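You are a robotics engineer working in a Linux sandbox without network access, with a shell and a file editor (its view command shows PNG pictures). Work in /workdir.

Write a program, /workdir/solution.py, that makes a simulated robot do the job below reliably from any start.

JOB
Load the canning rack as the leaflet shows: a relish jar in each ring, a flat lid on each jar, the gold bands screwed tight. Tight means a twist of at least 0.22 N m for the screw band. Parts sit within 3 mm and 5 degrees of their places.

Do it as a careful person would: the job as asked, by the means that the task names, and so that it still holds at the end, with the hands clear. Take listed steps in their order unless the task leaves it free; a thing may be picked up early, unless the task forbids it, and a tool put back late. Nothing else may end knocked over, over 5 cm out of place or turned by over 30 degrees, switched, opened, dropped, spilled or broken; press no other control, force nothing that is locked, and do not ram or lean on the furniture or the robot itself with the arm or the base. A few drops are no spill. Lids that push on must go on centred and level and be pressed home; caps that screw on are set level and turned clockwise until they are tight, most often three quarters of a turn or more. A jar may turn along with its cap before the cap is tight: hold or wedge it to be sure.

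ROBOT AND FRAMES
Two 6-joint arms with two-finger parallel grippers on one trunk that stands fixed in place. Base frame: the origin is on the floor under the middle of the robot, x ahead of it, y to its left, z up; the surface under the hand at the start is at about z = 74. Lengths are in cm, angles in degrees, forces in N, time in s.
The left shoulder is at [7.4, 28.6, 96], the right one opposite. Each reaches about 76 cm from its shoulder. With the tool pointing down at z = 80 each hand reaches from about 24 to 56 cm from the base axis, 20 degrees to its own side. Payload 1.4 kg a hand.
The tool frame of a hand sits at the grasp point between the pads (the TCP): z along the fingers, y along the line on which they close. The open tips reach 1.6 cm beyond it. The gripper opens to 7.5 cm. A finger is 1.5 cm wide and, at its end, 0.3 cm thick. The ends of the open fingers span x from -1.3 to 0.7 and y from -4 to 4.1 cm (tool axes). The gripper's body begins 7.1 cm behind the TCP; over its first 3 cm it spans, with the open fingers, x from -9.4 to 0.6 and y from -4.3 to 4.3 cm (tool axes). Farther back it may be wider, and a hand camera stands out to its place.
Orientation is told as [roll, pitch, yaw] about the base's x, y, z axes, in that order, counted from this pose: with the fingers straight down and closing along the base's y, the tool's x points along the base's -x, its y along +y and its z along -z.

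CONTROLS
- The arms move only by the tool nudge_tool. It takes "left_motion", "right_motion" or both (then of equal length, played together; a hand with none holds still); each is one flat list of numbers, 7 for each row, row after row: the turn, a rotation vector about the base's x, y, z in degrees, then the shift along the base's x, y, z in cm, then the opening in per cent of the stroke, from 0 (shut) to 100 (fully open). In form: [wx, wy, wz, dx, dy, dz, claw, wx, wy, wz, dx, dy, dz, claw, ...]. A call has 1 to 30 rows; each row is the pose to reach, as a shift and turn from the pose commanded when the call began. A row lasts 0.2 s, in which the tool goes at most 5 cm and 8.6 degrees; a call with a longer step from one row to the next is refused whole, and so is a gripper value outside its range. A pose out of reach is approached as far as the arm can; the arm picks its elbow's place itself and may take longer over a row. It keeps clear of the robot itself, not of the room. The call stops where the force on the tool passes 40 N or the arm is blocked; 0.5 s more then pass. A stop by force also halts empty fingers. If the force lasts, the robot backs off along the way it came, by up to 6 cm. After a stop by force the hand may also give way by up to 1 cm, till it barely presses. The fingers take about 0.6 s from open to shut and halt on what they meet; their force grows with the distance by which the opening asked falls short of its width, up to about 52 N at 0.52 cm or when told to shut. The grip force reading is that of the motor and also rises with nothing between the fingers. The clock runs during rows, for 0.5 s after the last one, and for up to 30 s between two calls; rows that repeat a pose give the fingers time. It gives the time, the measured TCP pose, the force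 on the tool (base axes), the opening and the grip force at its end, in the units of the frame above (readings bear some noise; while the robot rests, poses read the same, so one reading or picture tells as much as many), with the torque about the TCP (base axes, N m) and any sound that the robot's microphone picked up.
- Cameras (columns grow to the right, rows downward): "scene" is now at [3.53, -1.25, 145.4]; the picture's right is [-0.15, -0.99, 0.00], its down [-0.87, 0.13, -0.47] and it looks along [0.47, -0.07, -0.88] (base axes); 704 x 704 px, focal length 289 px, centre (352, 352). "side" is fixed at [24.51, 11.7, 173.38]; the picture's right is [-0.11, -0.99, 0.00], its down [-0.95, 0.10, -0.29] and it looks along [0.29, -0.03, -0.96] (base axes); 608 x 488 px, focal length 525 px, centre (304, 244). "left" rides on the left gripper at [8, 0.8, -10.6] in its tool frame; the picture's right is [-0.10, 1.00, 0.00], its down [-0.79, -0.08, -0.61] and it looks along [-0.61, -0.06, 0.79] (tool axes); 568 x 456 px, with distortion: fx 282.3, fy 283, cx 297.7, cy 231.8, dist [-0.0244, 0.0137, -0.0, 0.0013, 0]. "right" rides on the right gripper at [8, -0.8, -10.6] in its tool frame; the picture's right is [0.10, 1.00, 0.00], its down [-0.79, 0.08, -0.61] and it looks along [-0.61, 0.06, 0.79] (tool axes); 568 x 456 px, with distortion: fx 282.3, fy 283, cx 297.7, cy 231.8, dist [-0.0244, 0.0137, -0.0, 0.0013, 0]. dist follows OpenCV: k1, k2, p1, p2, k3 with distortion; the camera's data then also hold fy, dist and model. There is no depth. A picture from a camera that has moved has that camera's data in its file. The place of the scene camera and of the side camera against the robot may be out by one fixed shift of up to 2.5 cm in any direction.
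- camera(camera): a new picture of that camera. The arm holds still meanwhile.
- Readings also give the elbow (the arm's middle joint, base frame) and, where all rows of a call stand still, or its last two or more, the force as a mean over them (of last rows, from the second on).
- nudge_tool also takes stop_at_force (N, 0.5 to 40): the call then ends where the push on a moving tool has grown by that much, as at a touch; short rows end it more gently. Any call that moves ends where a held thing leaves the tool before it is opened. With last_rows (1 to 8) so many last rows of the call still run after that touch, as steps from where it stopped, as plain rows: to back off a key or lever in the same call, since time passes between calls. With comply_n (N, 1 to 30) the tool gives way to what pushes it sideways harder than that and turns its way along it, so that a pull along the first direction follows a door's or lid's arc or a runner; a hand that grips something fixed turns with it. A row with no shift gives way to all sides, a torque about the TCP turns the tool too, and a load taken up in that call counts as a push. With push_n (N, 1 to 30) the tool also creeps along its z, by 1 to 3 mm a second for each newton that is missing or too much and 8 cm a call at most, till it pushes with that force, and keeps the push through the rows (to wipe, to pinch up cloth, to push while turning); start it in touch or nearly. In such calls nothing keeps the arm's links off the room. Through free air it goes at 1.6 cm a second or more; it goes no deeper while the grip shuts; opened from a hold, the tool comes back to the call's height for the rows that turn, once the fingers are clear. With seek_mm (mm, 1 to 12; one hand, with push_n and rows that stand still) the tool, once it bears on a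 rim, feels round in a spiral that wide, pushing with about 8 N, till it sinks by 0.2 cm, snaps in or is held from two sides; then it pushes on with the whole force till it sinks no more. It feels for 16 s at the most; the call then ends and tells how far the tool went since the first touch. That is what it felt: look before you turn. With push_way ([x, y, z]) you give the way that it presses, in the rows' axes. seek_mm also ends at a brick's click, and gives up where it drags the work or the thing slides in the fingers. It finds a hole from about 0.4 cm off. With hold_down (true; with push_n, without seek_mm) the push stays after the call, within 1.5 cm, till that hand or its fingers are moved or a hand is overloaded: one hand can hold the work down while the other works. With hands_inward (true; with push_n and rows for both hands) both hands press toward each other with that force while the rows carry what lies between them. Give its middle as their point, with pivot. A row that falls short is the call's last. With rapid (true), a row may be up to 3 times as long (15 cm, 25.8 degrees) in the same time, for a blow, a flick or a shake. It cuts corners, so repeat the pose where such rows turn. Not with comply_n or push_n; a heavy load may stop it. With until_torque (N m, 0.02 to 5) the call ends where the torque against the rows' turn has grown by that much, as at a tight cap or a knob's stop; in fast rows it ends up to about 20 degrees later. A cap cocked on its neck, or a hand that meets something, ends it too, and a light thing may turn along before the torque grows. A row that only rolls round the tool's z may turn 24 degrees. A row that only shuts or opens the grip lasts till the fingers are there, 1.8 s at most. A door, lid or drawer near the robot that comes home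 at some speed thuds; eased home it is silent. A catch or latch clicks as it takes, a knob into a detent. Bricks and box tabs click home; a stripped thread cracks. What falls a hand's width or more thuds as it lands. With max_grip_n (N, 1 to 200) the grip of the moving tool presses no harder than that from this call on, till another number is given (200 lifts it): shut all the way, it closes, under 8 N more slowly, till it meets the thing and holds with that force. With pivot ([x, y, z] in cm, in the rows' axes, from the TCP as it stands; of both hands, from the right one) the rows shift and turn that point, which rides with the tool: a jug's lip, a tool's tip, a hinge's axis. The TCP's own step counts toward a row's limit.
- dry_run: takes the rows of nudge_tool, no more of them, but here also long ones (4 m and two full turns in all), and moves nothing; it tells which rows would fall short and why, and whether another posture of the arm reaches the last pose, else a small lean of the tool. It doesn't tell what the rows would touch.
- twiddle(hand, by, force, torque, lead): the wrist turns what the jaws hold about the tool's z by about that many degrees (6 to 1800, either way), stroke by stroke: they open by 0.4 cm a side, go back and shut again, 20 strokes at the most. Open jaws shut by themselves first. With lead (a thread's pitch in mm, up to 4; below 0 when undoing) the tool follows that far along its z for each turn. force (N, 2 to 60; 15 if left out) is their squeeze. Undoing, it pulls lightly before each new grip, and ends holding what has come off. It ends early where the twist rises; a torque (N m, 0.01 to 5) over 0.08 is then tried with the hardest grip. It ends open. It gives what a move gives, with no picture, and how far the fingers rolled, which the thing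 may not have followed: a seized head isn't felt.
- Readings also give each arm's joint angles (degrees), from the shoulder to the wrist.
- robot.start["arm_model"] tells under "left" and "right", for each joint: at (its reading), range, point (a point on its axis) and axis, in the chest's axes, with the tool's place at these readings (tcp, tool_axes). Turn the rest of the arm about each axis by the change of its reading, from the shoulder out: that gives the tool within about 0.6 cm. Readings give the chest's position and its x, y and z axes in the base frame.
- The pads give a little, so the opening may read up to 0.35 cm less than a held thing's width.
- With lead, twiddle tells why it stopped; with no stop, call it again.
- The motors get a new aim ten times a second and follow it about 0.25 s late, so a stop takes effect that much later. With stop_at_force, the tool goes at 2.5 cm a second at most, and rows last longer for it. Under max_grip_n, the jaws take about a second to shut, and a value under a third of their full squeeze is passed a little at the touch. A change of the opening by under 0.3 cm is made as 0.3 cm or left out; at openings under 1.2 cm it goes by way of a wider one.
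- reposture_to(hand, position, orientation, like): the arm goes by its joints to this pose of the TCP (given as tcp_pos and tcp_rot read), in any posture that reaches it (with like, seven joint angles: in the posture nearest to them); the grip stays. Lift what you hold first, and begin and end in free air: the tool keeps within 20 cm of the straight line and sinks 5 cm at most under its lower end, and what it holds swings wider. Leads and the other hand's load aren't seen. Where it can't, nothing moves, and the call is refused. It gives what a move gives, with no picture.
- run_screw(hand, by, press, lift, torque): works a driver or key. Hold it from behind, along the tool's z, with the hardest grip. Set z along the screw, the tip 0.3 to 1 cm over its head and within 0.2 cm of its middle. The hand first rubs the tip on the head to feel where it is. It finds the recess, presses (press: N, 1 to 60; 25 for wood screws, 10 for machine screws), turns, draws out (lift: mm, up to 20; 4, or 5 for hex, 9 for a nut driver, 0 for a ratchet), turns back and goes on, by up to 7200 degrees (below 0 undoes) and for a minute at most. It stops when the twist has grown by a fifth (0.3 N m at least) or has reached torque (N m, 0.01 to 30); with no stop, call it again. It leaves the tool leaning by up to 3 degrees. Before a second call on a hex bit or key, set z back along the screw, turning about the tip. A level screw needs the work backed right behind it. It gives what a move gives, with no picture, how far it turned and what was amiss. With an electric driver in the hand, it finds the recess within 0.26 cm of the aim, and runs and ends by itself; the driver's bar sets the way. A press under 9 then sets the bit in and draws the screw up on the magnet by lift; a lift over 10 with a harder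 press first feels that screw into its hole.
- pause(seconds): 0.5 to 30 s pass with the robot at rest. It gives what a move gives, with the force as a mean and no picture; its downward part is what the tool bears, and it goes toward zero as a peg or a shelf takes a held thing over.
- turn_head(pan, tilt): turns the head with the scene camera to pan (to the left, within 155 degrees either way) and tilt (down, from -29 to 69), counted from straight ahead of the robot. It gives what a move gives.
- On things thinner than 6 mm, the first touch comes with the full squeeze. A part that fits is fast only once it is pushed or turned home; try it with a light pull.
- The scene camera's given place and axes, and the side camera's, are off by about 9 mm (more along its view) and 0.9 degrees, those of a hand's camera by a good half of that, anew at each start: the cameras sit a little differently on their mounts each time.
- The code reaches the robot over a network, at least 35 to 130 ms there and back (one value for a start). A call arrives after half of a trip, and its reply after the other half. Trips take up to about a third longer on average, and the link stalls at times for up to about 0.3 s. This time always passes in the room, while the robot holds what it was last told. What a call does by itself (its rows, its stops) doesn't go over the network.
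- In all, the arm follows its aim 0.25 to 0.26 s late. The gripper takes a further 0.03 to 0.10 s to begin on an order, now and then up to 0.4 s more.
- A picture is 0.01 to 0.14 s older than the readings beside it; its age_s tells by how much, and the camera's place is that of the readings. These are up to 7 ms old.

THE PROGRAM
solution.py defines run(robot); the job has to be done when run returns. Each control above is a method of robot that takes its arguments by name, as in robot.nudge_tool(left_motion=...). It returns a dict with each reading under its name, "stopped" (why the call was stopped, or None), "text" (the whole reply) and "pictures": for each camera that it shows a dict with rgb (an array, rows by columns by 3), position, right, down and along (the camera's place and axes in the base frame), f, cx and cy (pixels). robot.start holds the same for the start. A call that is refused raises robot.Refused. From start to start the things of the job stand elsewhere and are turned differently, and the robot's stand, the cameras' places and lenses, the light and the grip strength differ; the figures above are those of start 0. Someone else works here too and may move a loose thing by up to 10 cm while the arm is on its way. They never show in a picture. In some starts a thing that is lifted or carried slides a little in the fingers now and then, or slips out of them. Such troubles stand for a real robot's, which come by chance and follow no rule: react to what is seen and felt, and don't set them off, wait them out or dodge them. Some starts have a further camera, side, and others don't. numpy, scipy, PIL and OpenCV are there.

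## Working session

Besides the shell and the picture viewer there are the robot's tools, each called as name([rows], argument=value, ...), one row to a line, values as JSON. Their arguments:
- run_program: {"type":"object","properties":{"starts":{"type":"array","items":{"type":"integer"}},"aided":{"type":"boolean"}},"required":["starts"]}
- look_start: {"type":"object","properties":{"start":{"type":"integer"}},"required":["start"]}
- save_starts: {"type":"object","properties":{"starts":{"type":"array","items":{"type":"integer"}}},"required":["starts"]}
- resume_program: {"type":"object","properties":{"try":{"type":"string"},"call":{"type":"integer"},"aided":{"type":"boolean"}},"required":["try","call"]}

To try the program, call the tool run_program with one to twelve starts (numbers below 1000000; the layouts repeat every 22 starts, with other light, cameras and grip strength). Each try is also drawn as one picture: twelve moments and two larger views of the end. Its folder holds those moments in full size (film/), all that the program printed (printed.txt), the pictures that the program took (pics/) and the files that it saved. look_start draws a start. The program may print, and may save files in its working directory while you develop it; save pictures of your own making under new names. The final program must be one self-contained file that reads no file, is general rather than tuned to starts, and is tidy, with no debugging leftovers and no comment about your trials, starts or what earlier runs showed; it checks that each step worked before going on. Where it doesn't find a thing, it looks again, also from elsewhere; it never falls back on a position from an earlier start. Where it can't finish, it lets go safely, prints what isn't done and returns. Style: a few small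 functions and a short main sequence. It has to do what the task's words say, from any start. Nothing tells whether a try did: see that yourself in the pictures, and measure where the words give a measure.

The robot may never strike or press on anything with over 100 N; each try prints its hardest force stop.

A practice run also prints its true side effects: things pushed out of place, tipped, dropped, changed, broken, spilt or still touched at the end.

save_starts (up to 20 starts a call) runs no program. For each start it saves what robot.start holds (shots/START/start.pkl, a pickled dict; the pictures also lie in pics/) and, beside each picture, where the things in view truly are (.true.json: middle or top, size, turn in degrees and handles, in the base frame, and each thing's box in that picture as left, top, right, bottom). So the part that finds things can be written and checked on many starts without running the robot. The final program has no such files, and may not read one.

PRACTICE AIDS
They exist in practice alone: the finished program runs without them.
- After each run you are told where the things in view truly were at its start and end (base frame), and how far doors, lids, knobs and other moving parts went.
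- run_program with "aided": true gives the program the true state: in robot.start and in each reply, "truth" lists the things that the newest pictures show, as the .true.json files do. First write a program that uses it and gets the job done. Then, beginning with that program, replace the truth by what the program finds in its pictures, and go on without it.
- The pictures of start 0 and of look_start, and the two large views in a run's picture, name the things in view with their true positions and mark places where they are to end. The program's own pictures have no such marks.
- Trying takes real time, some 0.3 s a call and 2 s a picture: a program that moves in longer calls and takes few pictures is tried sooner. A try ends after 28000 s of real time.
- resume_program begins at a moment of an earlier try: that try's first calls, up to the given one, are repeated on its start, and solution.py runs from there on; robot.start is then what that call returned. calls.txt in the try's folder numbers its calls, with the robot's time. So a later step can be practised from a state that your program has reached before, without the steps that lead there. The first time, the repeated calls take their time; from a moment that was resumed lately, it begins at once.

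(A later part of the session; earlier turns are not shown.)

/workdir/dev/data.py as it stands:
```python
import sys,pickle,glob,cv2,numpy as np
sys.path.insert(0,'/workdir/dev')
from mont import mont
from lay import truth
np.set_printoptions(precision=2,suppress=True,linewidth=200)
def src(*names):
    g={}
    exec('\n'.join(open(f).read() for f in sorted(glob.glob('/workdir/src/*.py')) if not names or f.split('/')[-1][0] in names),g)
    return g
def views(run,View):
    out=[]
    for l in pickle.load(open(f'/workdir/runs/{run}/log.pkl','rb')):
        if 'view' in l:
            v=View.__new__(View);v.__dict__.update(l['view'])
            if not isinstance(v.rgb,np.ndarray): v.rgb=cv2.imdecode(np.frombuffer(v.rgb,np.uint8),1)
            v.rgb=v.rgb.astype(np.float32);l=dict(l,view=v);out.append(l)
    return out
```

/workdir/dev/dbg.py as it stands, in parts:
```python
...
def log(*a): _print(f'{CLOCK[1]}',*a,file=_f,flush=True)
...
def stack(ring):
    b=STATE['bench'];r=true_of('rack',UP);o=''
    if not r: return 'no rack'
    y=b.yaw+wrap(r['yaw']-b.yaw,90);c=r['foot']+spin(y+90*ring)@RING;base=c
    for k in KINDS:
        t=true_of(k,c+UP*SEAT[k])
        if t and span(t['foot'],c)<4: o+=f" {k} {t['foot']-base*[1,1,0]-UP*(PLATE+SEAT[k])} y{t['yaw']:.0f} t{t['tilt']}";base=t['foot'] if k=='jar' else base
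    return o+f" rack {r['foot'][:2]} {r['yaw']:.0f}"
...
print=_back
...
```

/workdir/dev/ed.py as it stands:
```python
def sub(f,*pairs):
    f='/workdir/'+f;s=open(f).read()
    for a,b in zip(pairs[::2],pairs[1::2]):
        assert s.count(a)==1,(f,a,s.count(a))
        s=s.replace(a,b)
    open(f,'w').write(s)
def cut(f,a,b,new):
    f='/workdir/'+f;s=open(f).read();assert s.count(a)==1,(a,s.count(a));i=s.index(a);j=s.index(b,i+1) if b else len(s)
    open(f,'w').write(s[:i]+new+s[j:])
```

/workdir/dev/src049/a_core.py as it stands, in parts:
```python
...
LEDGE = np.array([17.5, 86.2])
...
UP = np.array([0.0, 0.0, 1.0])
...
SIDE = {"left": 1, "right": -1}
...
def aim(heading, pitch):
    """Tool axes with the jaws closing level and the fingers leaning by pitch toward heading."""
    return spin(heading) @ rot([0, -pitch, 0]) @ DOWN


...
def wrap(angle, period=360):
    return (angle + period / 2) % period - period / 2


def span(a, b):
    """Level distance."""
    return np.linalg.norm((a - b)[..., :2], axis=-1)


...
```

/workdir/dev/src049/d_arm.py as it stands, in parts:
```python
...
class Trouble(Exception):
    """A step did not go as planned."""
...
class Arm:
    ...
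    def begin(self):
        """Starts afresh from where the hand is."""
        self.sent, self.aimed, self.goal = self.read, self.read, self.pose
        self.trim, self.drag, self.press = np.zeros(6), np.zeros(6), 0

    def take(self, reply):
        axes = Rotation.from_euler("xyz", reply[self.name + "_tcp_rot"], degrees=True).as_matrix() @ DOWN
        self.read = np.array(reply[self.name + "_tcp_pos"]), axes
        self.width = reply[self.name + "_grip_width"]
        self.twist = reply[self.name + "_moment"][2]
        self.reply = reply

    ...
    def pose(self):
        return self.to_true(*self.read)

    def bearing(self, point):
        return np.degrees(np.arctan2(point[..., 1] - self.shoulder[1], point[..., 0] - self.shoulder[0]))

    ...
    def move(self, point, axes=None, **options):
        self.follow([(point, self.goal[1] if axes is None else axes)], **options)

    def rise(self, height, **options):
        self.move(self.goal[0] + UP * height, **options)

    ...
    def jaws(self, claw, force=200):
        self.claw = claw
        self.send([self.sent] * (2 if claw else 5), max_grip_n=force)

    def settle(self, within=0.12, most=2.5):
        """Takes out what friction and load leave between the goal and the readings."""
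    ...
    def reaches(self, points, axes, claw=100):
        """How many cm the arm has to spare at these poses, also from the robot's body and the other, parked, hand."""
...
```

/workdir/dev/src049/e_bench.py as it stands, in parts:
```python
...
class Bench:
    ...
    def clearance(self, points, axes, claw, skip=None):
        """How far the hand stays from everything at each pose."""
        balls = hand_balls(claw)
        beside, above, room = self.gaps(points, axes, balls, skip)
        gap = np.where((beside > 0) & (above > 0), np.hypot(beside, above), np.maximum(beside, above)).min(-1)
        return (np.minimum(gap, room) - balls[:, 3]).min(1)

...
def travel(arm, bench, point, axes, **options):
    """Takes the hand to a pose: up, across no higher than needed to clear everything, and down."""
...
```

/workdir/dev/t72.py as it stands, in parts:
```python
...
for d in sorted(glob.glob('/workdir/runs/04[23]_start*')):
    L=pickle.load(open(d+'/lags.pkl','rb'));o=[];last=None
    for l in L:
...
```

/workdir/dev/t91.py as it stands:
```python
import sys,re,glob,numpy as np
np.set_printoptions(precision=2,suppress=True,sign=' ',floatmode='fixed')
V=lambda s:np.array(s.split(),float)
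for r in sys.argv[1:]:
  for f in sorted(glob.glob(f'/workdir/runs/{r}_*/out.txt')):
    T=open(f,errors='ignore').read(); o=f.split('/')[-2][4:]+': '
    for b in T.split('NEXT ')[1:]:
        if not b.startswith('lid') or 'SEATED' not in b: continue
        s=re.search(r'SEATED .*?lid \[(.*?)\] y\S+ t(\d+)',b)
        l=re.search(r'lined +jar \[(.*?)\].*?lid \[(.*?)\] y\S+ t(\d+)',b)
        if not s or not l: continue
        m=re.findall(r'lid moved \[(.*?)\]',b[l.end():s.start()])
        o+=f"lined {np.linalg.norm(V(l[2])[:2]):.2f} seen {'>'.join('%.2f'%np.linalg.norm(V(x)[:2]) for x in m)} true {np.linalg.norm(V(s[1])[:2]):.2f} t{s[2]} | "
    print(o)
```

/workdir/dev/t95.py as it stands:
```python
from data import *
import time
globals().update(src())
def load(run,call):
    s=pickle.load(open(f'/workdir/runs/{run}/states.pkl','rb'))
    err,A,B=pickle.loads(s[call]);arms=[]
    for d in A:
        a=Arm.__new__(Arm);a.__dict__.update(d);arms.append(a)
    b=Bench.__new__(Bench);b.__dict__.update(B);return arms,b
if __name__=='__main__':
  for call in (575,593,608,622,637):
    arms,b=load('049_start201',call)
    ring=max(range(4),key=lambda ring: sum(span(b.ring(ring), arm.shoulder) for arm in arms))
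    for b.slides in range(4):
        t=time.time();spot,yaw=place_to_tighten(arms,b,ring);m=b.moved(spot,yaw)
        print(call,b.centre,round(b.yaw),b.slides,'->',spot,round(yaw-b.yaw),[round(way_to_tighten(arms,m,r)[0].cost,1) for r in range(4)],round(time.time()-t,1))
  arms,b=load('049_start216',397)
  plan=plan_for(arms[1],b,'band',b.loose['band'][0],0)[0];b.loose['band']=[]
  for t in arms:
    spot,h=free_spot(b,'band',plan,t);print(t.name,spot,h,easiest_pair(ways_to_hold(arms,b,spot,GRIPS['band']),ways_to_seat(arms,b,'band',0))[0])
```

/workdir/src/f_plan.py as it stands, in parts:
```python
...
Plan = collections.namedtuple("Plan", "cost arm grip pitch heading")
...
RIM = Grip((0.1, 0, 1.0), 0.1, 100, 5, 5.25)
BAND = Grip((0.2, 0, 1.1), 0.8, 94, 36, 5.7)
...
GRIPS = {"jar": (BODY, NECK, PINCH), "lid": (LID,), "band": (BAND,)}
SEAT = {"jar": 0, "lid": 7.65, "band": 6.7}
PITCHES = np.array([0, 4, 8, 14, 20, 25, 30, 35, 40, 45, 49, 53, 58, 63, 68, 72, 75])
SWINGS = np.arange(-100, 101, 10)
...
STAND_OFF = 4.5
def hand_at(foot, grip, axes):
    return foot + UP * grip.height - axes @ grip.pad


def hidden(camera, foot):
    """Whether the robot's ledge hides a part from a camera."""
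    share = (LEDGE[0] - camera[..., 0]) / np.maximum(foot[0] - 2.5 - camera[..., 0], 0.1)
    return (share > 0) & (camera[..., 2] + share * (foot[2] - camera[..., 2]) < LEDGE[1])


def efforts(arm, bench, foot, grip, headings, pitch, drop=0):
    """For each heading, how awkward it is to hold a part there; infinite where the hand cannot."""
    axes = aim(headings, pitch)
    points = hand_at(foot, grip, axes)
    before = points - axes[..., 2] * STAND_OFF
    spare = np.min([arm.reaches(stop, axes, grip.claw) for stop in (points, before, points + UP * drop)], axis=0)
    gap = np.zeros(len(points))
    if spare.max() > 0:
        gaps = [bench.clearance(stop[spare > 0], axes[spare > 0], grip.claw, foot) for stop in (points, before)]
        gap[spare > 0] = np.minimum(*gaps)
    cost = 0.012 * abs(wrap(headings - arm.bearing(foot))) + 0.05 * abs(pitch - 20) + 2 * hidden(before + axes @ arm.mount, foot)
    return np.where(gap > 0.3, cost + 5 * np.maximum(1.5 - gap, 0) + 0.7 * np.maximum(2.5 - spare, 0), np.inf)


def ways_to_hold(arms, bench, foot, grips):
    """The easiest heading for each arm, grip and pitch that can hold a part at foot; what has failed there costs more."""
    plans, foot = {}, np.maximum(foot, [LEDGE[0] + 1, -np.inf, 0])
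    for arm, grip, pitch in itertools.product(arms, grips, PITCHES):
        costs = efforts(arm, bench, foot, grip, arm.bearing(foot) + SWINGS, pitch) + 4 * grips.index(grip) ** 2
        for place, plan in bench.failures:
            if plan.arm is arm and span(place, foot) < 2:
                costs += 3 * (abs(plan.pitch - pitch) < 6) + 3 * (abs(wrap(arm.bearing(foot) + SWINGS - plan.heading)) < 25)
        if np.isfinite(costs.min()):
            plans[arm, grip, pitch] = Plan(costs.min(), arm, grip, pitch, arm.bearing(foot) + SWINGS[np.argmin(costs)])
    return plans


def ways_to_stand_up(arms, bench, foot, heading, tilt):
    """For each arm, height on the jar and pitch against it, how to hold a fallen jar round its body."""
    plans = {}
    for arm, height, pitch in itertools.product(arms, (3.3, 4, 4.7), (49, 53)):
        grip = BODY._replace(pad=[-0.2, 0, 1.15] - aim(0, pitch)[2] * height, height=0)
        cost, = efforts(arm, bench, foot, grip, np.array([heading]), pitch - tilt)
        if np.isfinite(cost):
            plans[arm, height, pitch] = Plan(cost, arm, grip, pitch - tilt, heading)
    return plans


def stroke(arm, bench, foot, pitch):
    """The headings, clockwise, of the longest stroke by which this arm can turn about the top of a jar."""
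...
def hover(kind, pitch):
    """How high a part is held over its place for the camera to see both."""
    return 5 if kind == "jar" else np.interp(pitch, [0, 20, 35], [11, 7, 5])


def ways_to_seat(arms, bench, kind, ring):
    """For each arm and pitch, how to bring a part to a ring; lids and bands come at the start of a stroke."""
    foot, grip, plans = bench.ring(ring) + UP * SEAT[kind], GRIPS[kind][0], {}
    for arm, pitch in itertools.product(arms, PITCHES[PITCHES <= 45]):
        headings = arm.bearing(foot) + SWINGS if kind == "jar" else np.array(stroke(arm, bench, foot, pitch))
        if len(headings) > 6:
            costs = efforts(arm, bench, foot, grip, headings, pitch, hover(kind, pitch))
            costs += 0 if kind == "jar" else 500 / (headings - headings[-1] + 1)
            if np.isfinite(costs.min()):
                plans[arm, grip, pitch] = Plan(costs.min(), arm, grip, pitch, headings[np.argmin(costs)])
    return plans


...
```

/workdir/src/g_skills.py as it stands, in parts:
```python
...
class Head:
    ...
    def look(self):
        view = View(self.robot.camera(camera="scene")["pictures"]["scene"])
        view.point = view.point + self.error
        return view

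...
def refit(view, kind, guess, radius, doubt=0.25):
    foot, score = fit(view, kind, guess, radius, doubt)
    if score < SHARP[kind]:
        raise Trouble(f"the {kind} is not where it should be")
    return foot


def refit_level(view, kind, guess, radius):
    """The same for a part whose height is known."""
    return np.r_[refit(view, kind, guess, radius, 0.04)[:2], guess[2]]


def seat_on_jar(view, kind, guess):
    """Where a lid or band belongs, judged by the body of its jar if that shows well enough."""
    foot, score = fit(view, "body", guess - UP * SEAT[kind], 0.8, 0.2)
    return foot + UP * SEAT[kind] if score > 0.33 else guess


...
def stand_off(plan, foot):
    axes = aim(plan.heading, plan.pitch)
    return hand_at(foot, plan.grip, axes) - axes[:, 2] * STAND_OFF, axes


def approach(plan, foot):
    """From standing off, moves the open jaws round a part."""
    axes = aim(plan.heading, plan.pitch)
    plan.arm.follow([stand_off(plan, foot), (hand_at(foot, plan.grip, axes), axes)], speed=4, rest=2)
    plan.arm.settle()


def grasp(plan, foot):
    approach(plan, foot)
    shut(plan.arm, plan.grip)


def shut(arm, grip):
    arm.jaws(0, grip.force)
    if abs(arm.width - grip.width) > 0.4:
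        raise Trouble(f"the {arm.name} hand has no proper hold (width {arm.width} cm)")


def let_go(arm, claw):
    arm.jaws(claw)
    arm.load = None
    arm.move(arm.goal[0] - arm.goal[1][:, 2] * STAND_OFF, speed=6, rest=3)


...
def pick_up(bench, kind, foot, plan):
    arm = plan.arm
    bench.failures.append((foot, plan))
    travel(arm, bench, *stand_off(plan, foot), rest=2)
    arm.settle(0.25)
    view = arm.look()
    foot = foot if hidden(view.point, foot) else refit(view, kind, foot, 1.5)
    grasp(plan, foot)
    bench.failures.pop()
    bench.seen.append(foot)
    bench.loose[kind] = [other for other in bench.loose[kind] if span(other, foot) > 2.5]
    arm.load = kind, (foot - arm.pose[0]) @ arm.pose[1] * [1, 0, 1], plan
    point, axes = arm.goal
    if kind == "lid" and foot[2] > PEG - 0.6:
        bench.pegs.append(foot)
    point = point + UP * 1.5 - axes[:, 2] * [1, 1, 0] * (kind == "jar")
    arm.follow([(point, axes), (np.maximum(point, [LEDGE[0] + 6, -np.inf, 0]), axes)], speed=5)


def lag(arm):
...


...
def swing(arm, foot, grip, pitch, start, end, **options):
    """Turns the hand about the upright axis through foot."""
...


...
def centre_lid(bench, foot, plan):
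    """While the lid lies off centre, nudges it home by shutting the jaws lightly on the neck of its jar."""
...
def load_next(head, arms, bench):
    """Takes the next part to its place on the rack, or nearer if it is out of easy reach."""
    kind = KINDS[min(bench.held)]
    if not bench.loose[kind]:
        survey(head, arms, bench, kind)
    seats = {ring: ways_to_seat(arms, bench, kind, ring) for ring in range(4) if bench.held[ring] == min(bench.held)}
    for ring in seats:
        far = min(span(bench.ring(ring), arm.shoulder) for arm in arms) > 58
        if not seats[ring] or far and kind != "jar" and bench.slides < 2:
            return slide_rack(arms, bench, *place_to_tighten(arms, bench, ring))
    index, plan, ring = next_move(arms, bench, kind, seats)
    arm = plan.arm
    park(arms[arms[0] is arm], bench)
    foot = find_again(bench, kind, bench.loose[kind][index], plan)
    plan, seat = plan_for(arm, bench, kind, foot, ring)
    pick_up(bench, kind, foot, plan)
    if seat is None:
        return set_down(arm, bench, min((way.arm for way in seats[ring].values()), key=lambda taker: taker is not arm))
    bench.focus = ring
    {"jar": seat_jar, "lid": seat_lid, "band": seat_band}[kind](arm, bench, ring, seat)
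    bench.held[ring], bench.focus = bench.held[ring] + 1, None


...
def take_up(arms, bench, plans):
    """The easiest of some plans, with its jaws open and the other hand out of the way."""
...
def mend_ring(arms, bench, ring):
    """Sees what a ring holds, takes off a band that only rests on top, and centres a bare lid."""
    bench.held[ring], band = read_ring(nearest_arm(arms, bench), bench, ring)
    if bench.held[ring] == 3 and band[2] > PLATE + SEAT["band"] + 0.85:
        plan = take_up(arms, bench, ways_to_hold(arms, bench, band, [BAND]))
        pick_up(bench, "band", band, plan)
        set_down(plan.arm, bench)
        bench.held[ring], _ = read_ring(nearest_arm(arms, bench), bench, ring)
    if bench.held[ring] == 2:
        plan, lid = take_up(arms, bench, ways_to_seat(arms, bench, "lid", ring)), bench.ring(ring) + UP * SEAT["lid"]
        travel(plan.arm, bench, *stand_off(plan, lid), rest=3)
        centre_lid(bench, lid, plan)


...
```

View /workdir/view/a.png

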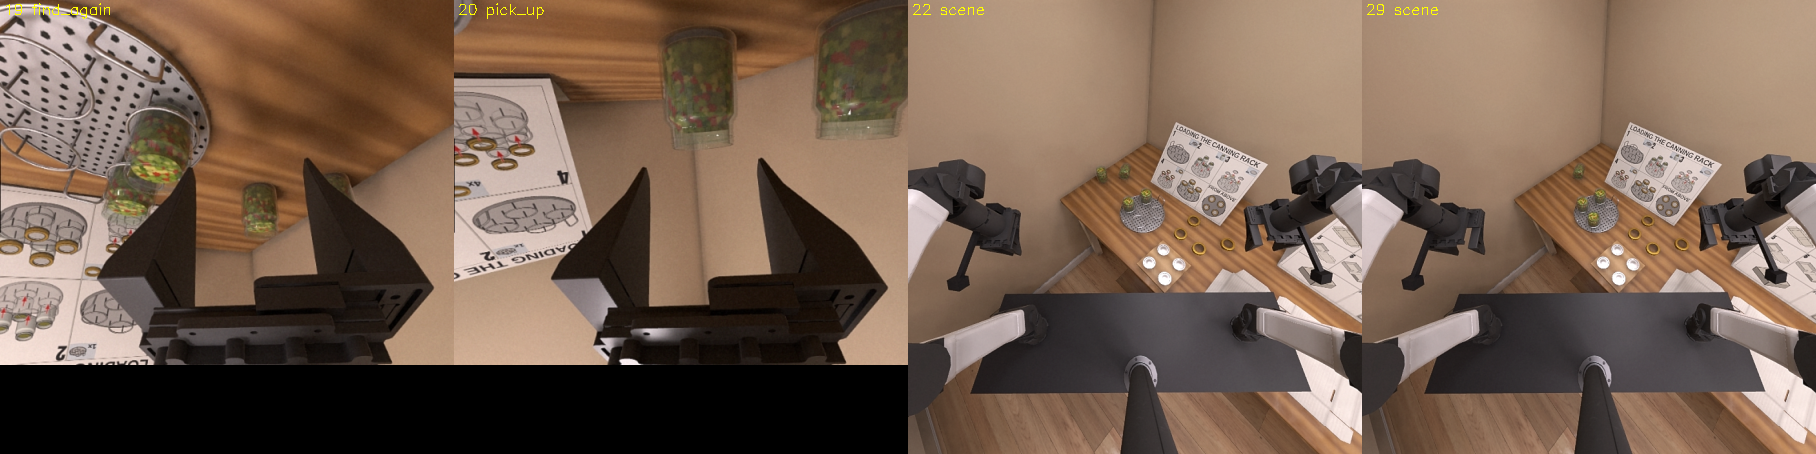

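```bash
cd /workdir/dev; sed -n 96,104p dbg.py; cat > t98.py <<'E'
from t95 import *
L=pickle.load(open('/workdir/runs/050_start214/lags.pkl','rb'))
for l in L:
    if l[2][0]>70: print(*l)
print()
for r in sorted(glob.glob('/workdir/runs/04[6-9]*')+glob.glob('/workdir/runs/05*')):
    try: L=pickle.load(open(r+'/lags.pkl','rb')) or []
    except: continue
    for l in L:
        if l[5].get('speed')==4 and l[1] is None and span(l[2],np.array([6,30*SIDE[l[0]],0]))>68 and 'rest' in l[5]: print(r[-12:],l[0],l[2],round(span(l[2],np.array([6,30*SIDE[l[0]],0])),1),l[3],l[4][:3],l[6])
E
python3 t98.py | cut -c1-170
```

```text
hook('stand_up',before=lambda *a:log('STANDUP',_jars()),after=lambda r,*a:log(' STOOD',_jars()))
hook('take_up',after=lambda r,*a:log(' take_up',ps(r)))
def _follow(r,a,path,**k):
    m=a.pose[0]-a.goal[0];STATE.setdefault('lags',[]).append((a.name,a.load and a.load[0],a.goal[0],m,a.trim.copy(),k,a.reply[a.name+'_wrist_force']))
    if np.linalg.norm(m)>1.5: log('   lag',m,a.load and a.load[0],k)
hook('follow',after=_follow,cls=Arm)
def _back(*a):
    if not sys.exc_info()[0]: return log('SAID',*a)
    log('TROUBLE',sys.exc_info()[1],'@',[f.name for f in traceback.extract_tb(sys.exc_info()[2]) if f.name!='g'][1:]);STATE['n']=STATE.get('n',0)+1
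left None [72.24  8.76 83.62] [-0.15  0.07 -0.18] [0. 0. 0. 0. 0. 0.] {'speed': 18, 'rest': 2} [-1.4, 0.2, 0.3]
left None [76.55  7.41 81.86] [-0.58  0.22 -1.59] [0. 0. 0. 0. 0. 0.] {'speed': 4, 'rest': 2} [7.3, -4.2, -1.7]
left None [76.68  7.38 82.57] [-0.35  0.23 -0.95] [0. 0. 0. 0. 0. 0.] {} [-8.7, 2.4, 1.6]
left None [74.06 17.86 83.61] [-0.14 -0.01  0.  ] [0. 0. 0. 0. 0. 0.] {'speed': 18, 'rest': 2} [-6.5, 2.2, 2.1]
left None [78.64 17.97 81.7 ] [-0.2  -0.08 -0.67] [0. 0. 0. 0. 0. 0.] {'speed': 4, 'rest': 2} [4.0, -1.1, 0.3]
left jar [77.72 17.96 83.2 ] [0.03 0.03 0.24] [ 0.1   0.06  0.2  -0.01 -0.15  0.09] {'speed': 5} [-10.5, 2.1, -2.5]

046_start100 left [78.27 14.93 81.83] 73.8 [-0.07  0.14 -0.62] [ 0.19  0.11 -0.03] [-8.4, 1.4, 0.1]
/046_start94 left [74.53 11.08 78.92] 71.1 [-0.12 -0.03 -0.03] [0. 0. 0.] [-5.1, 0.9, 1.2]
/046_start98 left [74.98 14.22 79.02] 70.8 [-0.07  0.04  0.05] [0. 0. 0.] [-4.9, 1.4, 0.4]
/046_start98 left [78.36 24.05 81.51] 72.6 [-0.    0.03 -0.01] [0. 0. 0.] [-9.6, 0.9, 1.6]
048_start100 left [78.99 14.68 81.96] 74.6 [-0.05  0.03  0.01] [0. 0. 0.] [-4.6, 1.2, 1.6]
/048_start56 left [79.06 15.02 81.91] 74.6 [-0.02 -0.03  0.09] [0. 0. 0.] [-4.0, 1.5, 0.3]
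049_start210 left [78.86 14.4  82.01] 74.5 [-0.09  0.03  0.04] [0. 0. 0.] [-3.7, 1.3, 0.6]
050_start203 left [74.38 12.64 78.83] 70.6 [-0.34  0.05 -0.46] [0. 0. 0.] [-7.9, 1.7, 0.3]
050_start204 left [74.54 11.21 78.89] 71.1 [-0.1   0.04 -0.01] [0. 0. 0.] [-4.7, 1.1, 0.4]
050_start206 left [75.29 25.23 79.05] 69.5 [-0.11  0.01  0.  ] [0. 0. 0.] [-4.1, -0.2, 1.9]
050_start208 left [74.83 14.29 78.69] 70.6 [-0.06 -0.04  0.04] [0. 0. 0.] [-4.2, 1.5, 1.0]
050_start208 left [78.38 23.73 81.73] 72.7 [-0.05 -0.02  0.08] [0. 0. 0.] [-3.1, 0.1, 0.7]
050_start209 left [73.01  4.36 82.27] 71.8 [-0.12  0.04 -0.02] [0. 0. 0.] [-4.5, 1.0, 0.4]
050_start213 left [73.48 14.31 78.52] 69.3 [-0.1   0.05 -0.02] [0. 0. 0.] [-3.8, 0.8, 0.1]
050_start213 right [71.41 -7.23 78.82] 69.3 [-0.01 -0.09 -0.03] [0. 0. 0.] [-4.2, -1.3, 0.5]
050_start214 left [76.55  7.41 81.86] 74.1 [-0.58  0.22 -1.59] [0. 0. 0.] [7.3, -4.2, -1.7]
050_start214 left [78.64 17.97 81.7 ] 73.6 [-0.2  -0.08 -0.67] [0. 0. 0.] [4.0, -1.1, 0.3]
050_start215 left [71.53  4.21 78.83] 70.4 [-0.09  0.11 -0.05] [0. 0. 0.] [-4.6, 1.5, 0.9]
050_start220 left [76.55 12.22 81.98] 72.8 [-0.05 -0.01 -0.01] [0. 0. 0.] [-3.8, 0.6, 0.8]
```

```bash
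cd /workdir/dev; cat > t99.py <<'E'
from t95 import *
def table(run,call,foot):
    arms,b=load(run,call);foot=np.array(foot,float);print(run,foot,b.loose['jar'])
    b.loose['jar']=[f if span(f,foot)>3 else foot for f in b.loose['jar']]
    for arm in arms[:2]:
      for gi,grip in enumerate(GRIPS['jar']):
        o=''
        for pitch in PITCHES[11:]:
            h=arm.bearing(foot)+SWINGS[8:13];axes=aim(h,pitch);p=hand_at(foot,grip,axes)
            sp=arm.reaches(p,axes,grip.claw);k=np.argmax(sp);gap=min(b.clearance(q[k:k+1],axes[k:k+1],grip.claw,foot)[0] for q in (p,p-axes[...,2]*STAND_OFF))
            o+=f' p{pitch}: {sp[k]:5.1f} g{gap:4.1f}'
        if 'left'==arm.name: print(' ',arm.name,gi,o)
    return arms,b
if __name__=='__main__':
  arms,b=table('050_start214',66,[77.5,7.1,74])
  table('050_start214',85,[79.6,18,74])
  print(b.centre,arms[0].error)
E
python3 t99.py; grep -n -A22 "^def inverse" ../src/a_core.py; for s in 049_start210 050_start220 050_start208 050_start209; do grep -a -A3 "plan [lr][NP]" ../runs/$s/out.txt | cut -c1-90; done
```

```text
050_start214 [77.5  7.1 74. ] [array([79.25, 18.3 , 73.99]), array([76.08,  6.71, 74.  ])]
  left 0  p53:  -4.7 g 3.1 p58:  -3.2 g 1.7 p63:  -1.8 g 0.4 p68:  -0.7 g-0.9 p72:   0.0 g-1.9 p75:   0.4 g-2.7
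  left 1  p53:  -4.7 g 3.8 p58:  -3.0 g 3.8 p63:  -1.5 g 3.6 p68:  -0.3 g 2.3 p72:   0.6 g 1.2 p75:   1.1 g 0.4
  left 2  p53:  -4.4 g 3.9 p58:  -2.7 g 3.8 p63:  -1.2 g 3.8 p68:   0.1 g 2.4 p72:   1.0 g 1.3 p75:   1.5 g 0.5
050_start214 [79.6 18.  74. ] [array([77.9 , 17.59, 74.  ]), array([80.16,  5.7 , 74.  ])]
  left 0  p53:  -4.2 g-0.6 p58:  -2.6 g-0.2 p63:  -1.3 g 0.1 p68:  -0.2 g-0.9 p72:   0.5 g-1.9 p75:   0.9 g-2.7
  left 1  p53:  -4.2 g-0.4 p58:  -2.5 g 0.0 p63:  -1.0 g 0.3 p68:   0.3 g 0.5 p72:   1.1 g 0.7 p75:   1.6 g 0.4
  left 2  p53:  -3.9 g-0.3 p58:  -2.2 g 0.1 p63:  -0.7 g 0.4 p68:   0.6 g 0.7 p72:   1.5 g 0.9 p75:   2.0 g 0.5
[56.13 -3.03 74.8 ] [-0.13 -0.01  0.65 -2.48 -0.68  1.88  1.18 -1.68  1.23 -0.01 -0.81 -0.09  0.15 -0.17  0.67  0.14 -0.42]
85:def inverse(side, point, axes):
86-    """Joint angles for tool poses, and how far (cm) the arm is from being fully stretched."""
87-    wrist = point + axes @ [-4.4, 0, -16.63] - [6, 30 * side, 96]
88-    swing = np.degrees(np.arctan2(wrist[..., 1], wrist[..., 0]))
89-    lean, tip, roll = Rotation.from_matrix(spin(-swing) @ axes @ DOWN).as_euler("YXZ").T
90-    x = np.hypot(wrist[..., 0], wrist[..., 1]) - 2 + 7.4 * np.sin(lean)
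91-    z = wrist[..., 2] + 7.4 * np.cos(lean)
92-    bend = np.arccos(np.clip((x * x + z * z - 26.4 ** 2 - 25.224 ** 2) / (2 * 26.4 * 25.224), -1, 1))
93-    shoulder = np.degrees(np.arctan2(x, z) - np.arctan2(25.224 * np.sin(bend), 26.4 + 25.224 * np.cos(bend)))
94-    elbow = np.degrees(bend) + 13.76
95-    joints = [swing, shoulder, elbow, np.degrees(lean) + 180 - shoulder - elbow, np.degrees(tip), np.degrees(roll)]
96-    return np.stack(joints, axis=-1), 51.624 - np.hypot(x, z)
97-
98-
99-class View:
100-    """A picture and the pose of its camera."""
101-
102-    def __init__(self, picture):
103-        self.rgb = picture["rgb"].astype(np.float32)
104-        self.point = np.array(picture["position"], float)
105-        self.axes = Rotation.from_matrix(np.array([picture[k] for k in ("right", "down", "along")]).T).as_matrix()
106-        self.lens = np.array([[picture["f"], 0, picture["cx"]], [0, picture.get("fy", picture["f"]), picture["cy"]],
107-                              [0, 0, 1.0]])
77  plan lN p75 h-12 c13.6 -> None
79    fit#23 jar moved [-0.42 -0.37  0.2 ] s0.40 err [-0.36  0.88  0.2 ] t0
81    shut w5.02 trim[0. 0. 0.]
82  SETDOWN [56. 17. 74.] -34.57421619803874
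92  plan lN p68 h-14 c7.5 -> None
94    fit#24 jar moved [ 0.13 -0.3   0.05] s0.40 err [ 0.65 -1.03  0.04] t0
96    shut w5.04 trim[0. 0. 0.]
97  SETDOWN [56. 17. 74.] -14.574216198038739
97  plan lN p68 h-5 c7.2 -> None
99    fit#25 jar moved [ 0.27 -0.1  -0.21] s0.52 err [-0.18 -0.06 -0.21] t0
101    shut w4.91 trim[0. 0. 0.]
102  SETDOWN [58. 27. 74.] -3.3018656744350032
77  plan lN p68 h-31 c7.0 -> None
79    fit#23 jar moved [-0.11 -0.45  0.33] s0.40 err [ 0.41 -0.27  0.33] t0
82    shut w4.99 trim[ 0.09 -0.03  0.01]
83  SETDOWN [56. 15. 74.] -16.69924423399362
```

```bash
cd /workdir; f(){ sed 's/ rack \[.*//; s/  */ /g; s/\[ /[/g; s/ \]/]/g; s/ y-\?[0-9]*//g; s/\([ []-\?\)0\./\1./g' runs/050_start$1/out.txt | awk -v a=$2 -v b=$3 '$1>=a && $1<=b' | grep -av "rings\|relish\|sight#\|line_up lag\|STEP" | cut -c1-${4:-120}; }; f 209 168 335 | grep -av "body moved" | head -70
```

```text
171 fit#41 lid moved [.01 -.17 .08] s0.69 err [.28 .21 -.07] t0
175 fit#42 lid moved [. -.19 .09] s0.70 err [.24 .27 -.08] t1
175 lined jar [.19 -.25 .] t0 lid [.1 . .7] t1
178 fit#43 lid moved [.9 -.13 -.01] s0.53 err [.56 .15 -.11] t7
184 shut w5.51 trim[-.06 .05 -.08]
187 fit#44 lid moved [.62 -.07 -.01] s0.57 err [.46 .06 -.08] t5
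193 shut w5.51 trim[-.11 -.01 -.09]
196 fit#45 lid moved [.65 -.12 .] s0.57 err [.56 -. -.05] t5
201 shut w5.51 trim[. . .]
204 fit#46 lid moved [.61 -.06 -.] s0.59 err [.47 .05 -.09] t5
210 shut w5.51 trim[.02 -.08 -.05]
213 fit#47 lid moved [.63 -.13 -.] s0.58 err [.5 -.01 -.05] t5
218 shut w5.49 trim[. . .]
221 fit#48 lid moved [.63 -.05 -.01] s0.59 err [.51 .07 -.1] t5
226 shut w5.51 trim[. . .]
228 TROUBLE the lid does not lie on its jar @ ['work', 'load_next', 'seat_lid', 'centre_lid']
237 READ 2 (2, None) jar [.09 -.15 .] t0 lid [.6 -.1 .1] t5
238 take_up r p20 h77 c4.4
240 fit#51 lid moved [.63 -.07 -.] s0.58 err [.41 .11 -.16] t5
246 shut w5.51 trim[-.07 -.06 -.04]
249 fit#52 lid moved [.62 -.12 .] s0.56 err [.46 .01 -.1] t5
255 shut w5.49 trim[-.02 -.08 -.08]
258 fit#53 lid moved [.62 -.03 -.01] s0.58 err [.5 .1 -.15] t5
263 shut w5.49 trim[. . .]
266 fit#54 lid moved [.58 -.03 -.01] s0.56 err [.47 .09 -.12] t5
274 shut w5.1 trim[.02 -.03 .15]
277 fit#55 lid moved [-.01 -.7 .01] s0.59 err [.38 -.07 -.12] t6
284 shut w5.49 trim[.05 -.1 -.01]
287 fit#56 lid moved [.13 -.58 -.01] s0.67 err [.48 .02 -.15] t5
295 shut w5.1 trim[.16 -.18 .19]
297 TROUBLE the lid does not lie on its jar @ ['recover', 'mend_ring', 'centre_lid']
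306 READ 2 (2, None) jar [.19 -.25 .] t0 lid [.2 . .1] t3
307 take_up r p20 h77 c4.4
309 fit#59 lid moved [.27 .08 .01] s0.68 err [.39 .16 -.18] t3
314 shut w5.04 trim[. . .]
317 fit#60 lid moved [.02 -.09 .01] s0.72 err [.38 .13 -.1] t0
319 note#61 l(27,-22)0.3 l(21,-16)0.9 b(36,-38)0.4 b(40,-21)0.2 b(52,-40)0.6 b(47,-26)0.3 [0, 2, 4]
319 RECOVERED [1, 1, 2, 2]
319 NEXT lid [26.55 -21.51 76.2] l p30 h-88 c5.9 ring 0
322 note#62 l(26,-21)0.3 l(20,-16)0.2 b(40,-20)0.2 [0, 2, 4]
322 plan l p30 h-88 c5.9 -> l p30 h43 c4.5
324 fit#63 lid moved [.28 .06 .04] s0.90 err [.31 .32 -.02] t0
327 shut w5.02 trim[-.04 -.08 -.03]
330 fit#64 jar moved [.2 .05 -.] s0.49 err [.42 .24 -.07] t0
330 over: held [.46 .03 1.35] target-ring [.2 .05 7.65]
332 fit#65 lid moved [.04 .04 -.02] s0.69 err [.45 .31 -.15] t1
334 fit#66 lid moved [.03 .02 -.02] s0.69 err [.41 .35 -.1] t1
334 lined jar [.21 .05 .] t0 lid [.1 -.1 .7] t1
```

```bash
cd /workdir; f(){ sed 's/ rack \[.*//; s/  */ /g; s/\[ /[/g; s/ \]/]/g; s/ y-\?[0-9]*//g; s/\([ []-\?\)0\./\1./g' runs/050_start$1/out.txt | awk -v a=$2 -v b=$3 '$1>=a && $1<=b' | grep -av "rings\|relish\|sight#\|line_up lag\|STEP" | cut -c1-${4:-120}; }; f 221 275 475 | grep -av "body moved\|note#" | head -75; python3 dev/t91.py 050 | sed 's/lined //g; s/seen //g; s/true/=/g; s/0\././g; s/ t0//g'
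```

```text
275 fit#64 band moved [-.3 -.05 -.48] s0.80 err [.03 -1.46 -.08] t0
275 SEATED jar [.19 .16 .] t0 lid [.1 . -.] t0 band [. . .] t0
275 NEXT band [53.91 -8.61 74.] r p20 h24 c0.0 ring 1
279 plan r p20 h24 c0.0 -> r p20 h132 c3.9
281 fit#66 band moved [.19 -.24 -.23] s0.86 err [-.71 -1.83 -.24] t0
283 shut w5.67 trim[. . .]
286 fit#67 lid moved [.3 -.11 -.01] s0.64 err [-.36 -.91 .01] t0
286 over: held [.57 -.01 1.87] target-ring [.3 -.11 6.7]
289 fit#68 band moved [.04 -.07 .15] s0.63 err [-.3 -.98 .09] t0
289 lined jar [.21 -.06 .] t0 lid [. . -.] t0 band [-.1 .1 1.8] t0
291 felt lag0.00 r0 jar [.21 -.06 .] t0 lid [. -.1 -.] t0 band [-.2 -.1 1.3] t1
293 felt lag0.02 r0 jar [.21 -.06 .] t0 lid [. -.1 -.] t0 band [-.3 -.1 1.3] t1
295 felt lag-0.10 r0 jar [.21 -.06 .] t0 lid [-.1 -.2 .1] t3 band [-.2 -.2 1.2] t1
297 felt lag0.14 r0 jar [.21 -.06 .] t0 lid [-.3 -.2 .1] t1 band [-.1 . 1.4] t1
299 felt lag-0.10 r0 jar [.21 -.06 .] t0 lid [-.3 -.2 .1] t3 band [-.3 -.2 1.2] t1
301 felt lag0.15 r0 jar [.21 -.06 .] t0 lid [-.6 -.4 .2] t1 band [-.2 -.3 1.4] t1
303 felt lag0.16 r0 jar [.21 -.06 .] t0 lid [-.7 -.5 .2] t0 band [-.3 .1 1.4] t1
305 fit#69 lid moved [-.52 -.59 .] s0.55 err [-.43 -.89 -.09] t8
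305 over: held [.52 .06 2.] target-ring [-.52 -.59 6.7]
305 TROUBLE the lid has slid under the band @ ['work', 'load_next', 'seat_band', 'start_band']
308 SETDOWN [50. -3. 74.] 31.534791905188296
322 READ 1 (2, None) jar [.21 -.06 .] t0 lid [-.7 -.5 .1] t8
323 take_up l p20 h45 c3.9
325 fit#72 lid moved [-.69 -.55 .01] s0.54 err [-.22 -.93 -.1] t8
330 shut w5.5 trim[. . .]
333 fit#73 lid moved [-.54 -.37 -.01] s0.65 err [-.2 -1.12 -.16] t6
338 shut w5.5 trim[. . .]
341 fit#74 lid moved [-.61 -.4 -.01] s0.68 err [-.18 -1.14 -.13] t6
346 shut w5.5 trim[. . .]
349 fit#75 lid moved [-.67 -.43 -.01] s0.67 err [-.2 -1.07 -.1] t6
354 shut w5.47 trim[. . .]
357 fit#76 lid moved [-.55 -.41 -.01] s0.69 err [-.16 -1.11 -.17] t6
362 shut w5.45 trim[. . .]
365 fit#77 lid moved [-.64 -.41 -.01] s0.67 err [-.26 -1.04 -.1] t6
370 shut w5.47 trim[. . .]
372 TROUBLE the lid does not lie on its jar @ ['recover', 'mend_ring', 'centre_lid']
381 READ 1 (2, None) jar [.11 .14 .] t0 lid [-.5 -.3 .1] t6
382 take_up l p20 h45 c3.9
384 fit#80 lid moved [-.6 -.34 .01] s0.59 err [-.23 -.88 -.12] t6
389 shut w5.47 trim[. . .]
392 fit#81 lid moved [-.62 -.47 -.01] s0.72 err [-.19 -1.13 -.17] t6
397 shut w5.1 trim[. . .]
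400 fit#82 lid moved [-.03 .02 -.] s0.87 err [-.19 -.96 -.08] t0
402 RECOVERED [2, 2, 3, 3]
402 NEXT band [50.67 -1.66 74.] r p20 h32 c0.0 ring 1
405 plan r p20 h32 c0.0 -> r p20 h132 c3.9
407 fit#85 band moved [.21 -.25 -.21] s0.84 err [-.53 -1.7 -.21] t0
409 shut w5.67 trim[. . .]
412 fit#86 lid moved [.14 .05 -.01] s0.68 err [-.44 -.94 -.02] t0
412 over: held [.42 .05 1.94] target-ring [.14 .05 6.7]
414 fit#87 band moved [.1 -.04 -.] s0.69 err [-.3 -1.1 -.27] t0
418 fit#88 band moved [.12 -.05 .02] s0.68 err [-.24 -1.13 -.11] t0
418 lined jar [.11 .14 .] t0 lid [. . -.] t0 band [-.1 .1 1.9] t0
420 felt lag-0.25 r0 jar [.11 .14 .] t0 lid [-.3 -.3 .1] t4 band [-.3 -.4 1.2] t1
422 felt lag-0.29 r0 jar [.11 .14 .] t0 lid [-.2 -.2 .1] t3 band [-.2 -.2 1.2] t1
424 felt lag-0.28 r0 jar [.11 .14 .] t0 lid [-.2 -.3 .1] t3 band [-.2 -.4 1.2] t1
426 felt lag-0.27 r0 jar [.11 .14 .] t0 lid [-.2 -.3 .1] t3 band [-.1 -.3 1.2] t1
428 felt lag-0.24 r0 jar [.11 .14 .] t0 lid [-.3 -.4 .1] t4 band [-.4 -.4 1.2] t1
430 felt lag-0.02 r0 jar [.11 .14 .] t0 lid [-.4 -.4 .2] t0 band [. -.3 1.4] t1
432 felt lag-0.04 r0 jar [.11 .14 .] t0 lid [-.5 -.5 .2] t0 band [-.2 -.1 1.4] t1
434 fit#89 lid moved [-.42 -.36 -.] s0.58 err [-.43 -.89 .01] t7
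434 over: held [.41 .06 1.95] target-ring [-.42 -.36 6.7]
434 TROUBLE the lid has slid under the band @ ['work', 'load_next', 'seat_band', 'start_band']
437 SETDOWN [50. -3. 74.] 31.534791905188296
451 READ 1 (2, None) jar [.11 .14 .] t0 lid [-.5 -.5 .1] t7
452 take_up l p20 h45 c3.9
454 fit#92 lid moved [-.27 -.29 -.] s0.56 err [.02 -.64 -.08] t7
459 shut w5.08 trim[. . .]
462 fit#93 lid moved [-.08 .07 -.01] s0.83 err [-.2 -.84 -.02] t0
464 RECOVERED [2, 2, 3, 3]
464 NEXT band [50.66 -1.64 74.] r p20 h32 c0.0 ring 1
467 plan r p20 h32 c0.0 -> r p20 h132 c3.9
469 fit#96 band moved [.14 -1.21 .21] s0.16 err [4.58 .24 .21] t0
469 TROUBLE the band is not where it should be @ ['work', 'load_next', 'pick_up', 'refit']
start202: .10 .02 = .10 | .10 .19>.02 = .00 | .10 .12 = .10 | .10 .07 = .00 | 
start203: .10 .07 = .10 | .14 .01 = .10 | .22 .05 = .10 | .10 .02 = .10 | 
start204: .22 .14 = .10 | .10 .13 = .10 | .22 .45>.01 = .00 | .36 .52>.04 = .00 | 
start206: .28 .00 = .10 | .22 .13 = .14 | .10 .04 = .00 | .22 .10 = .00 | 
start208: .10 .07 = .10 | .10 .01 = .10 | .22 .10 = .10 | .22 .57>.32>.05 = .00 | 
start209: .22 .68>.04 = .00 | .14 .18>.01 = .10 | .14 .13 = .10 | 
start211: .14 .17>.06 = .00 | .22 .11 = .00 | .10 .07 = .10 | .36 .39>.04 = .14 | 
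start213: .14 .08 = .14 | .14 .17>.02 = .10 | .00 .06 = .00 | .14 .04 = .14 | 
start214: 
start215: .32 .45>.15>.09 = .00 | .10 .04 = .10 | .22 .03 = .00 | .10 .47>.02 = .00 | 
start220: .14 .03 = .00 | .10 .05 = .10 | .00 .04 = .00 | .10 .11 = .10 | 
start221: .14 .04 = .00 | .22 .14>.02 = .00 | .10 .08 = .00 | .14 .10 = .00 | 
```

```bash
cd /workdir; cp -r src dev/src050; cd dev; python3 - <<'E'
from ed import *
sub('src/f_plan.py',
'''def efforts(arm, bench, foot, grip, headings, pitch, drop=0):
    """For each heading, how awkward it is to hold a part there; infinite where the hand cannot."""
''','''def efforts(arm, bench, foot, grip, headings, pitch, drop=0, doubt=0):
    """For each heading, how awkward it is to hold a part there, or so much farther out; infinite where the hand cannot."""
''',
'''    return np.where(gap > 0.3, cost + 5 * np.maximum(1.5 - gap, 0) + 0.7 * np.maximum(2.5 - spare, 0), np.inf)
''','''    cost += 5 * np.maximum(1.5 - gap, 0) + 0.7 * np.maximum(2.5 - spare, 0) + 7 * np.maximum(doubt - spare, 0)
    return np.where(gap > 0.3, cost, np.inf)


@contextlib.contextmanager
def attempt(bench, foot, plan):
    """Notes a plan as having failed at foot, unless the block runs to its end."""
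    bench.failures.append((foot, plan))
    yield
    bench.failures.pop()


def setbacks(arm, bench, foot, headings, pitch):
    """For each heading, the added cost of being like a plan that has failed there."""
    return sum(3 * (abs(plan.pitch - pitch) < 6) + 3 * (abs(wrap(headings - plan.heading)) < 25)
               for place, plan in bench.failures if plan.arm is arm and span(place, foot) < 2)
''',
'''            costs = efforts(arm, bench, foot, grip, headings, pitch, hover(kind, pitch))
''','''            costs = efforts(arm, bench, foot, grip, headings, pitch, hover(kind, pitch))
            costs += setbacks(arm, bench, foot, headings, pitch)
''')
cut('src/f_plan.py','def ways_to_hold(','def ways_to_stand_up(','''def ways_to_hold(arms, bench, foot, grips):
    """The easiest heading for each arm, grip and pitch that can hold a part at foot."""
    plans, foot = {}, np.maximum(foot, [LEDGE[0] + 1, -np.inf, 0])
    for arm, grip, pitch in itertools.product(arms, grips, PITCHES):
        headings = arm.bearing(foot) + SWINGS
        costs = efforts(arm, bench, foot, grip, headings, pitch, doubt=0.9) + setbacks(arm, bench, foot, headings, pitch)
        if np.isfinite(costs.min()):
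            plans[arm, grip, pitch] = Plan(costs.min() + 4 * grips.index(grip) ** 2, arm, grip, pitch, headings[np.argmin(costs)])
    return plans


''')
sub('src/g_skills.py',
'''    bench.failures.append((foot, plan))
    travel(arm, bench, *stand_off(plan, foot), rest=2)
    arm.settle(0.25)
    view = arm.look()
    foot = foot if hidden(view.point, foot) else refit(view, kind, foot, 1.5)
    grasp(plan, foot)
    bench.failures.pop()
''','''    with attempt(bench, foot, plan):
        travel(arm, bench, *stand_off(plan, foot), rest=2)
        arm.settle(0.25)
        view = arm.look()
        foot = foot if hidden(view.point, foot) else refit(view, kind, foot, 1.5)
        approach(plan, foot)
        if np.linalg.norm(arm.pose[0] - arm.goal[0]) > 0.55:
            raise Trouble(f"the {arm.name} hand does not get round the {kind}")
        shut(arm, plan.grip)
''',
'''    {"jar": seat_jar, "lid": seat_lid, "band": seat_band}[kind](arm, bench, ring, seat)
''','''    with attempt(bench, bench.ring(ring), seat):
        {"jar": seat_jar, "lid": seat_lid, "band": seat_band}[kind](arm, bench, ring, seat)
''',
'''        centre_lid(bench, lid, plan)
''','''        with attempt(bench, lid, plan):
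            centre_lid(bench, lid, plan)
''')
E
cat > t100.py <<'E'
from t95 import *
for run,call,foot in (('050_start214',66,[77.2,7.2,74]),('050_start214',85,[79.3,18,74]),('049_start210',None,[80.2,14.3,74]),('050_start220',None,[77.5,12,74]),('050_start208',None,[79.2,23.7,74]),('050_start203',None,[75.8,12.3,74])):
    s=pickle.load(open(f'/workdir/runs/{run}/states.pkl','rb'))
    for c in ([call] if call else s):
        arms,b=load(run,c);foot=np.array(foot,float)
        if any(span(f,foot)<3 for f in b.loose['jar']): last=c
    arms,b=load(run,last);b.loose['jar']=[f if span(f,foot)>3 else foot for f in b.loose['jar']]
    P=sorted(ways_to_hold(arms,b,foot,GRIPS['jar']).values(),key=lambda p:p.cost)[:3]
    print(run,last,[(GRIPS['jar'].index(p.grip),int(p.pitch),round(float(p.cost),1),round(float(p.arm.reaches(hand_at(foot,p.grip,aim(p.heading,p.pitch))[None],aim(p.heading,p.pitch)[None])[0]),1)) for p in P])
E
python3 t100.py
cat > x6.py <<'E'
def experiment(head,arms,b):
    for a in arms:
        a.take(head.robot.start);a.begin();a.load=None;a.claw=100
    ring=2 if 'RING_' not in globals() else RING_
    STATE['ring']=ring
    b.held[ring]=2
    plan, foot = take_up(arms, b, ways_to_seat(arms, b, "lid", ring)), b.ring(ring) + UP * SEAT["lid"]
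    arm=plan.arm
    travel(arm, b, *stand_off(plan, foot), rest=3)
    headings = np.array(stroke(arm, b, foot, plan.pitch) or [plan.heading])
    for trial in range(2):
        view = arm.look()
        foot = seat_on_jar(view, "lid", foot)
        offset = refit_level(view, "lid", foot, 2) - foot
        log('STATE',stack(ring))
        if np.linalg.norm(offset)<0.14: break
        plan = plan._replace(grip=RIM, heading=headings[np.argmax(abs(aim(headings, 0)[..., 1] @ offset))])
        arm.jaws(RIM.claw)
        travel(arm, b, *stand_off(plan, foot + offset / 2))
        approach(plan, foot + offset / 2)
        arm.move(arm.goal[0] - offset / 2, speed=1)
        shut(arm, RIM)
        h=plan.heading
        for name,act in VARIANTS(arm,foot,plan,h):
            if arm.width<5.3: break
            act();arm.look();log('VAR',name,arm.width,'lag',round(lag(arm),2),stack(ring))
        let_go(arm, BAND.claw)
    arm.look();log('STATE',stack(ring))
def VARIANTS(arm,foot,plan,h):
    return [('down',lambda:arm.rise(-.15,speed=1)),('down',lambda:arm.rise(-.15,speed=1)),('swing',lambda:swing(arm,foot-UP*.3,RIM,plan.pitch,h,h-8,speed=3)),
            ('swingback',lambda:swing(arm,foot-UP*.3,RIM,plan.pitch,h-8,h,speed=3)),('force',lambda:arm.jaws(0,14)),('down',lambda:arm.rise(-.2,speed=1))]
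def work(*a): pass
E
python3 resume.py 050_start209:$(python3 -c "
import pickle;print(max(c for c in pickle.load(open('/workdir/runs/050_start209/states.pkl','rb')) if c<237))") x6.py
```

```text
050_start214 66 [(1, 72, 9.2, 0.9), (1, 75, 12.8, 1.4), (1, 68, 14.0, 0.1)]
050_start214 85 [(1, 72, 9.2, 1.1), (1, 75, 12.5, 1.9), (1, 68, 13.8, 0.2)]
049_start210 74 [(1, 72, 16.0, 0.0), (1, 75, 16.1, 0.5), (2, 72, 24.6, 0.4)]
050_start220 89 [(1, 68, 8.1, 0.8), (1, 72, 8.6, 1.7), (1, 75, 12.3, 2.2)]
050_start208 94 [(1, 68, 7.2, 1.3), (1, 72, 8.3, 2.2), (1, 75, 12.1, 2.7)]
050_start203 95 [(1, 68, 6.4, 2.8), (1, 63, 6.8, 1.5), (1, 72, 8.1, 3.7)]
1816 solution.py
[28, 45, 59, 74, 94, 108, 124, 151, 319, 345, 360, 388, 443, 504, 567, 614, 652, 694, 727, 763]
```

```bash
cd /workdir/dev; python3 - <<'E'
from ed import *
sub('src/f_plan.py','7 * np.maximum(doubt - spare, 0)\n','15 * np.maximum(doubt - spare, 0) ** 2\n')
E
python3 t100.py | head -4; python3 resume.py 050_start209:151 x6.py; grep -a "^23[5-8] " ../runs/050_start209/calls.txt
```

```text
050_start214 66 [(1, 72, 9.2, 0.9), (1, 75, 12.8, 1.4), (1, 68, 18.7, 0.1)]
050_start214 85 [(1, 72, 9.2, 1.1), (1, 75, 12.5, 1.9), (1, 68, 13.5, 0.6)]
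049_start210 74 [(1, 75, 15.6, 0.5), (1, 72, 21.7, 0.0), (2, 75, 24.7, 0.9)]
050_start220 89 [(1, 68, 7.7, 0.8), (1, 72, 8.6, 1.7), (1, 75, 12.3, 2.2)]
1816 solution.py
[28, 45, 59, 74, 94, 108, 124, 151, 319, 345, 360, 388, 443, 504, 567, 614, 652, 694, 727, 763]
235 489.2 s camera
236 491.5 s nudge_tool
237 491.6 s camera
238 493.5 s nudge_tool
```

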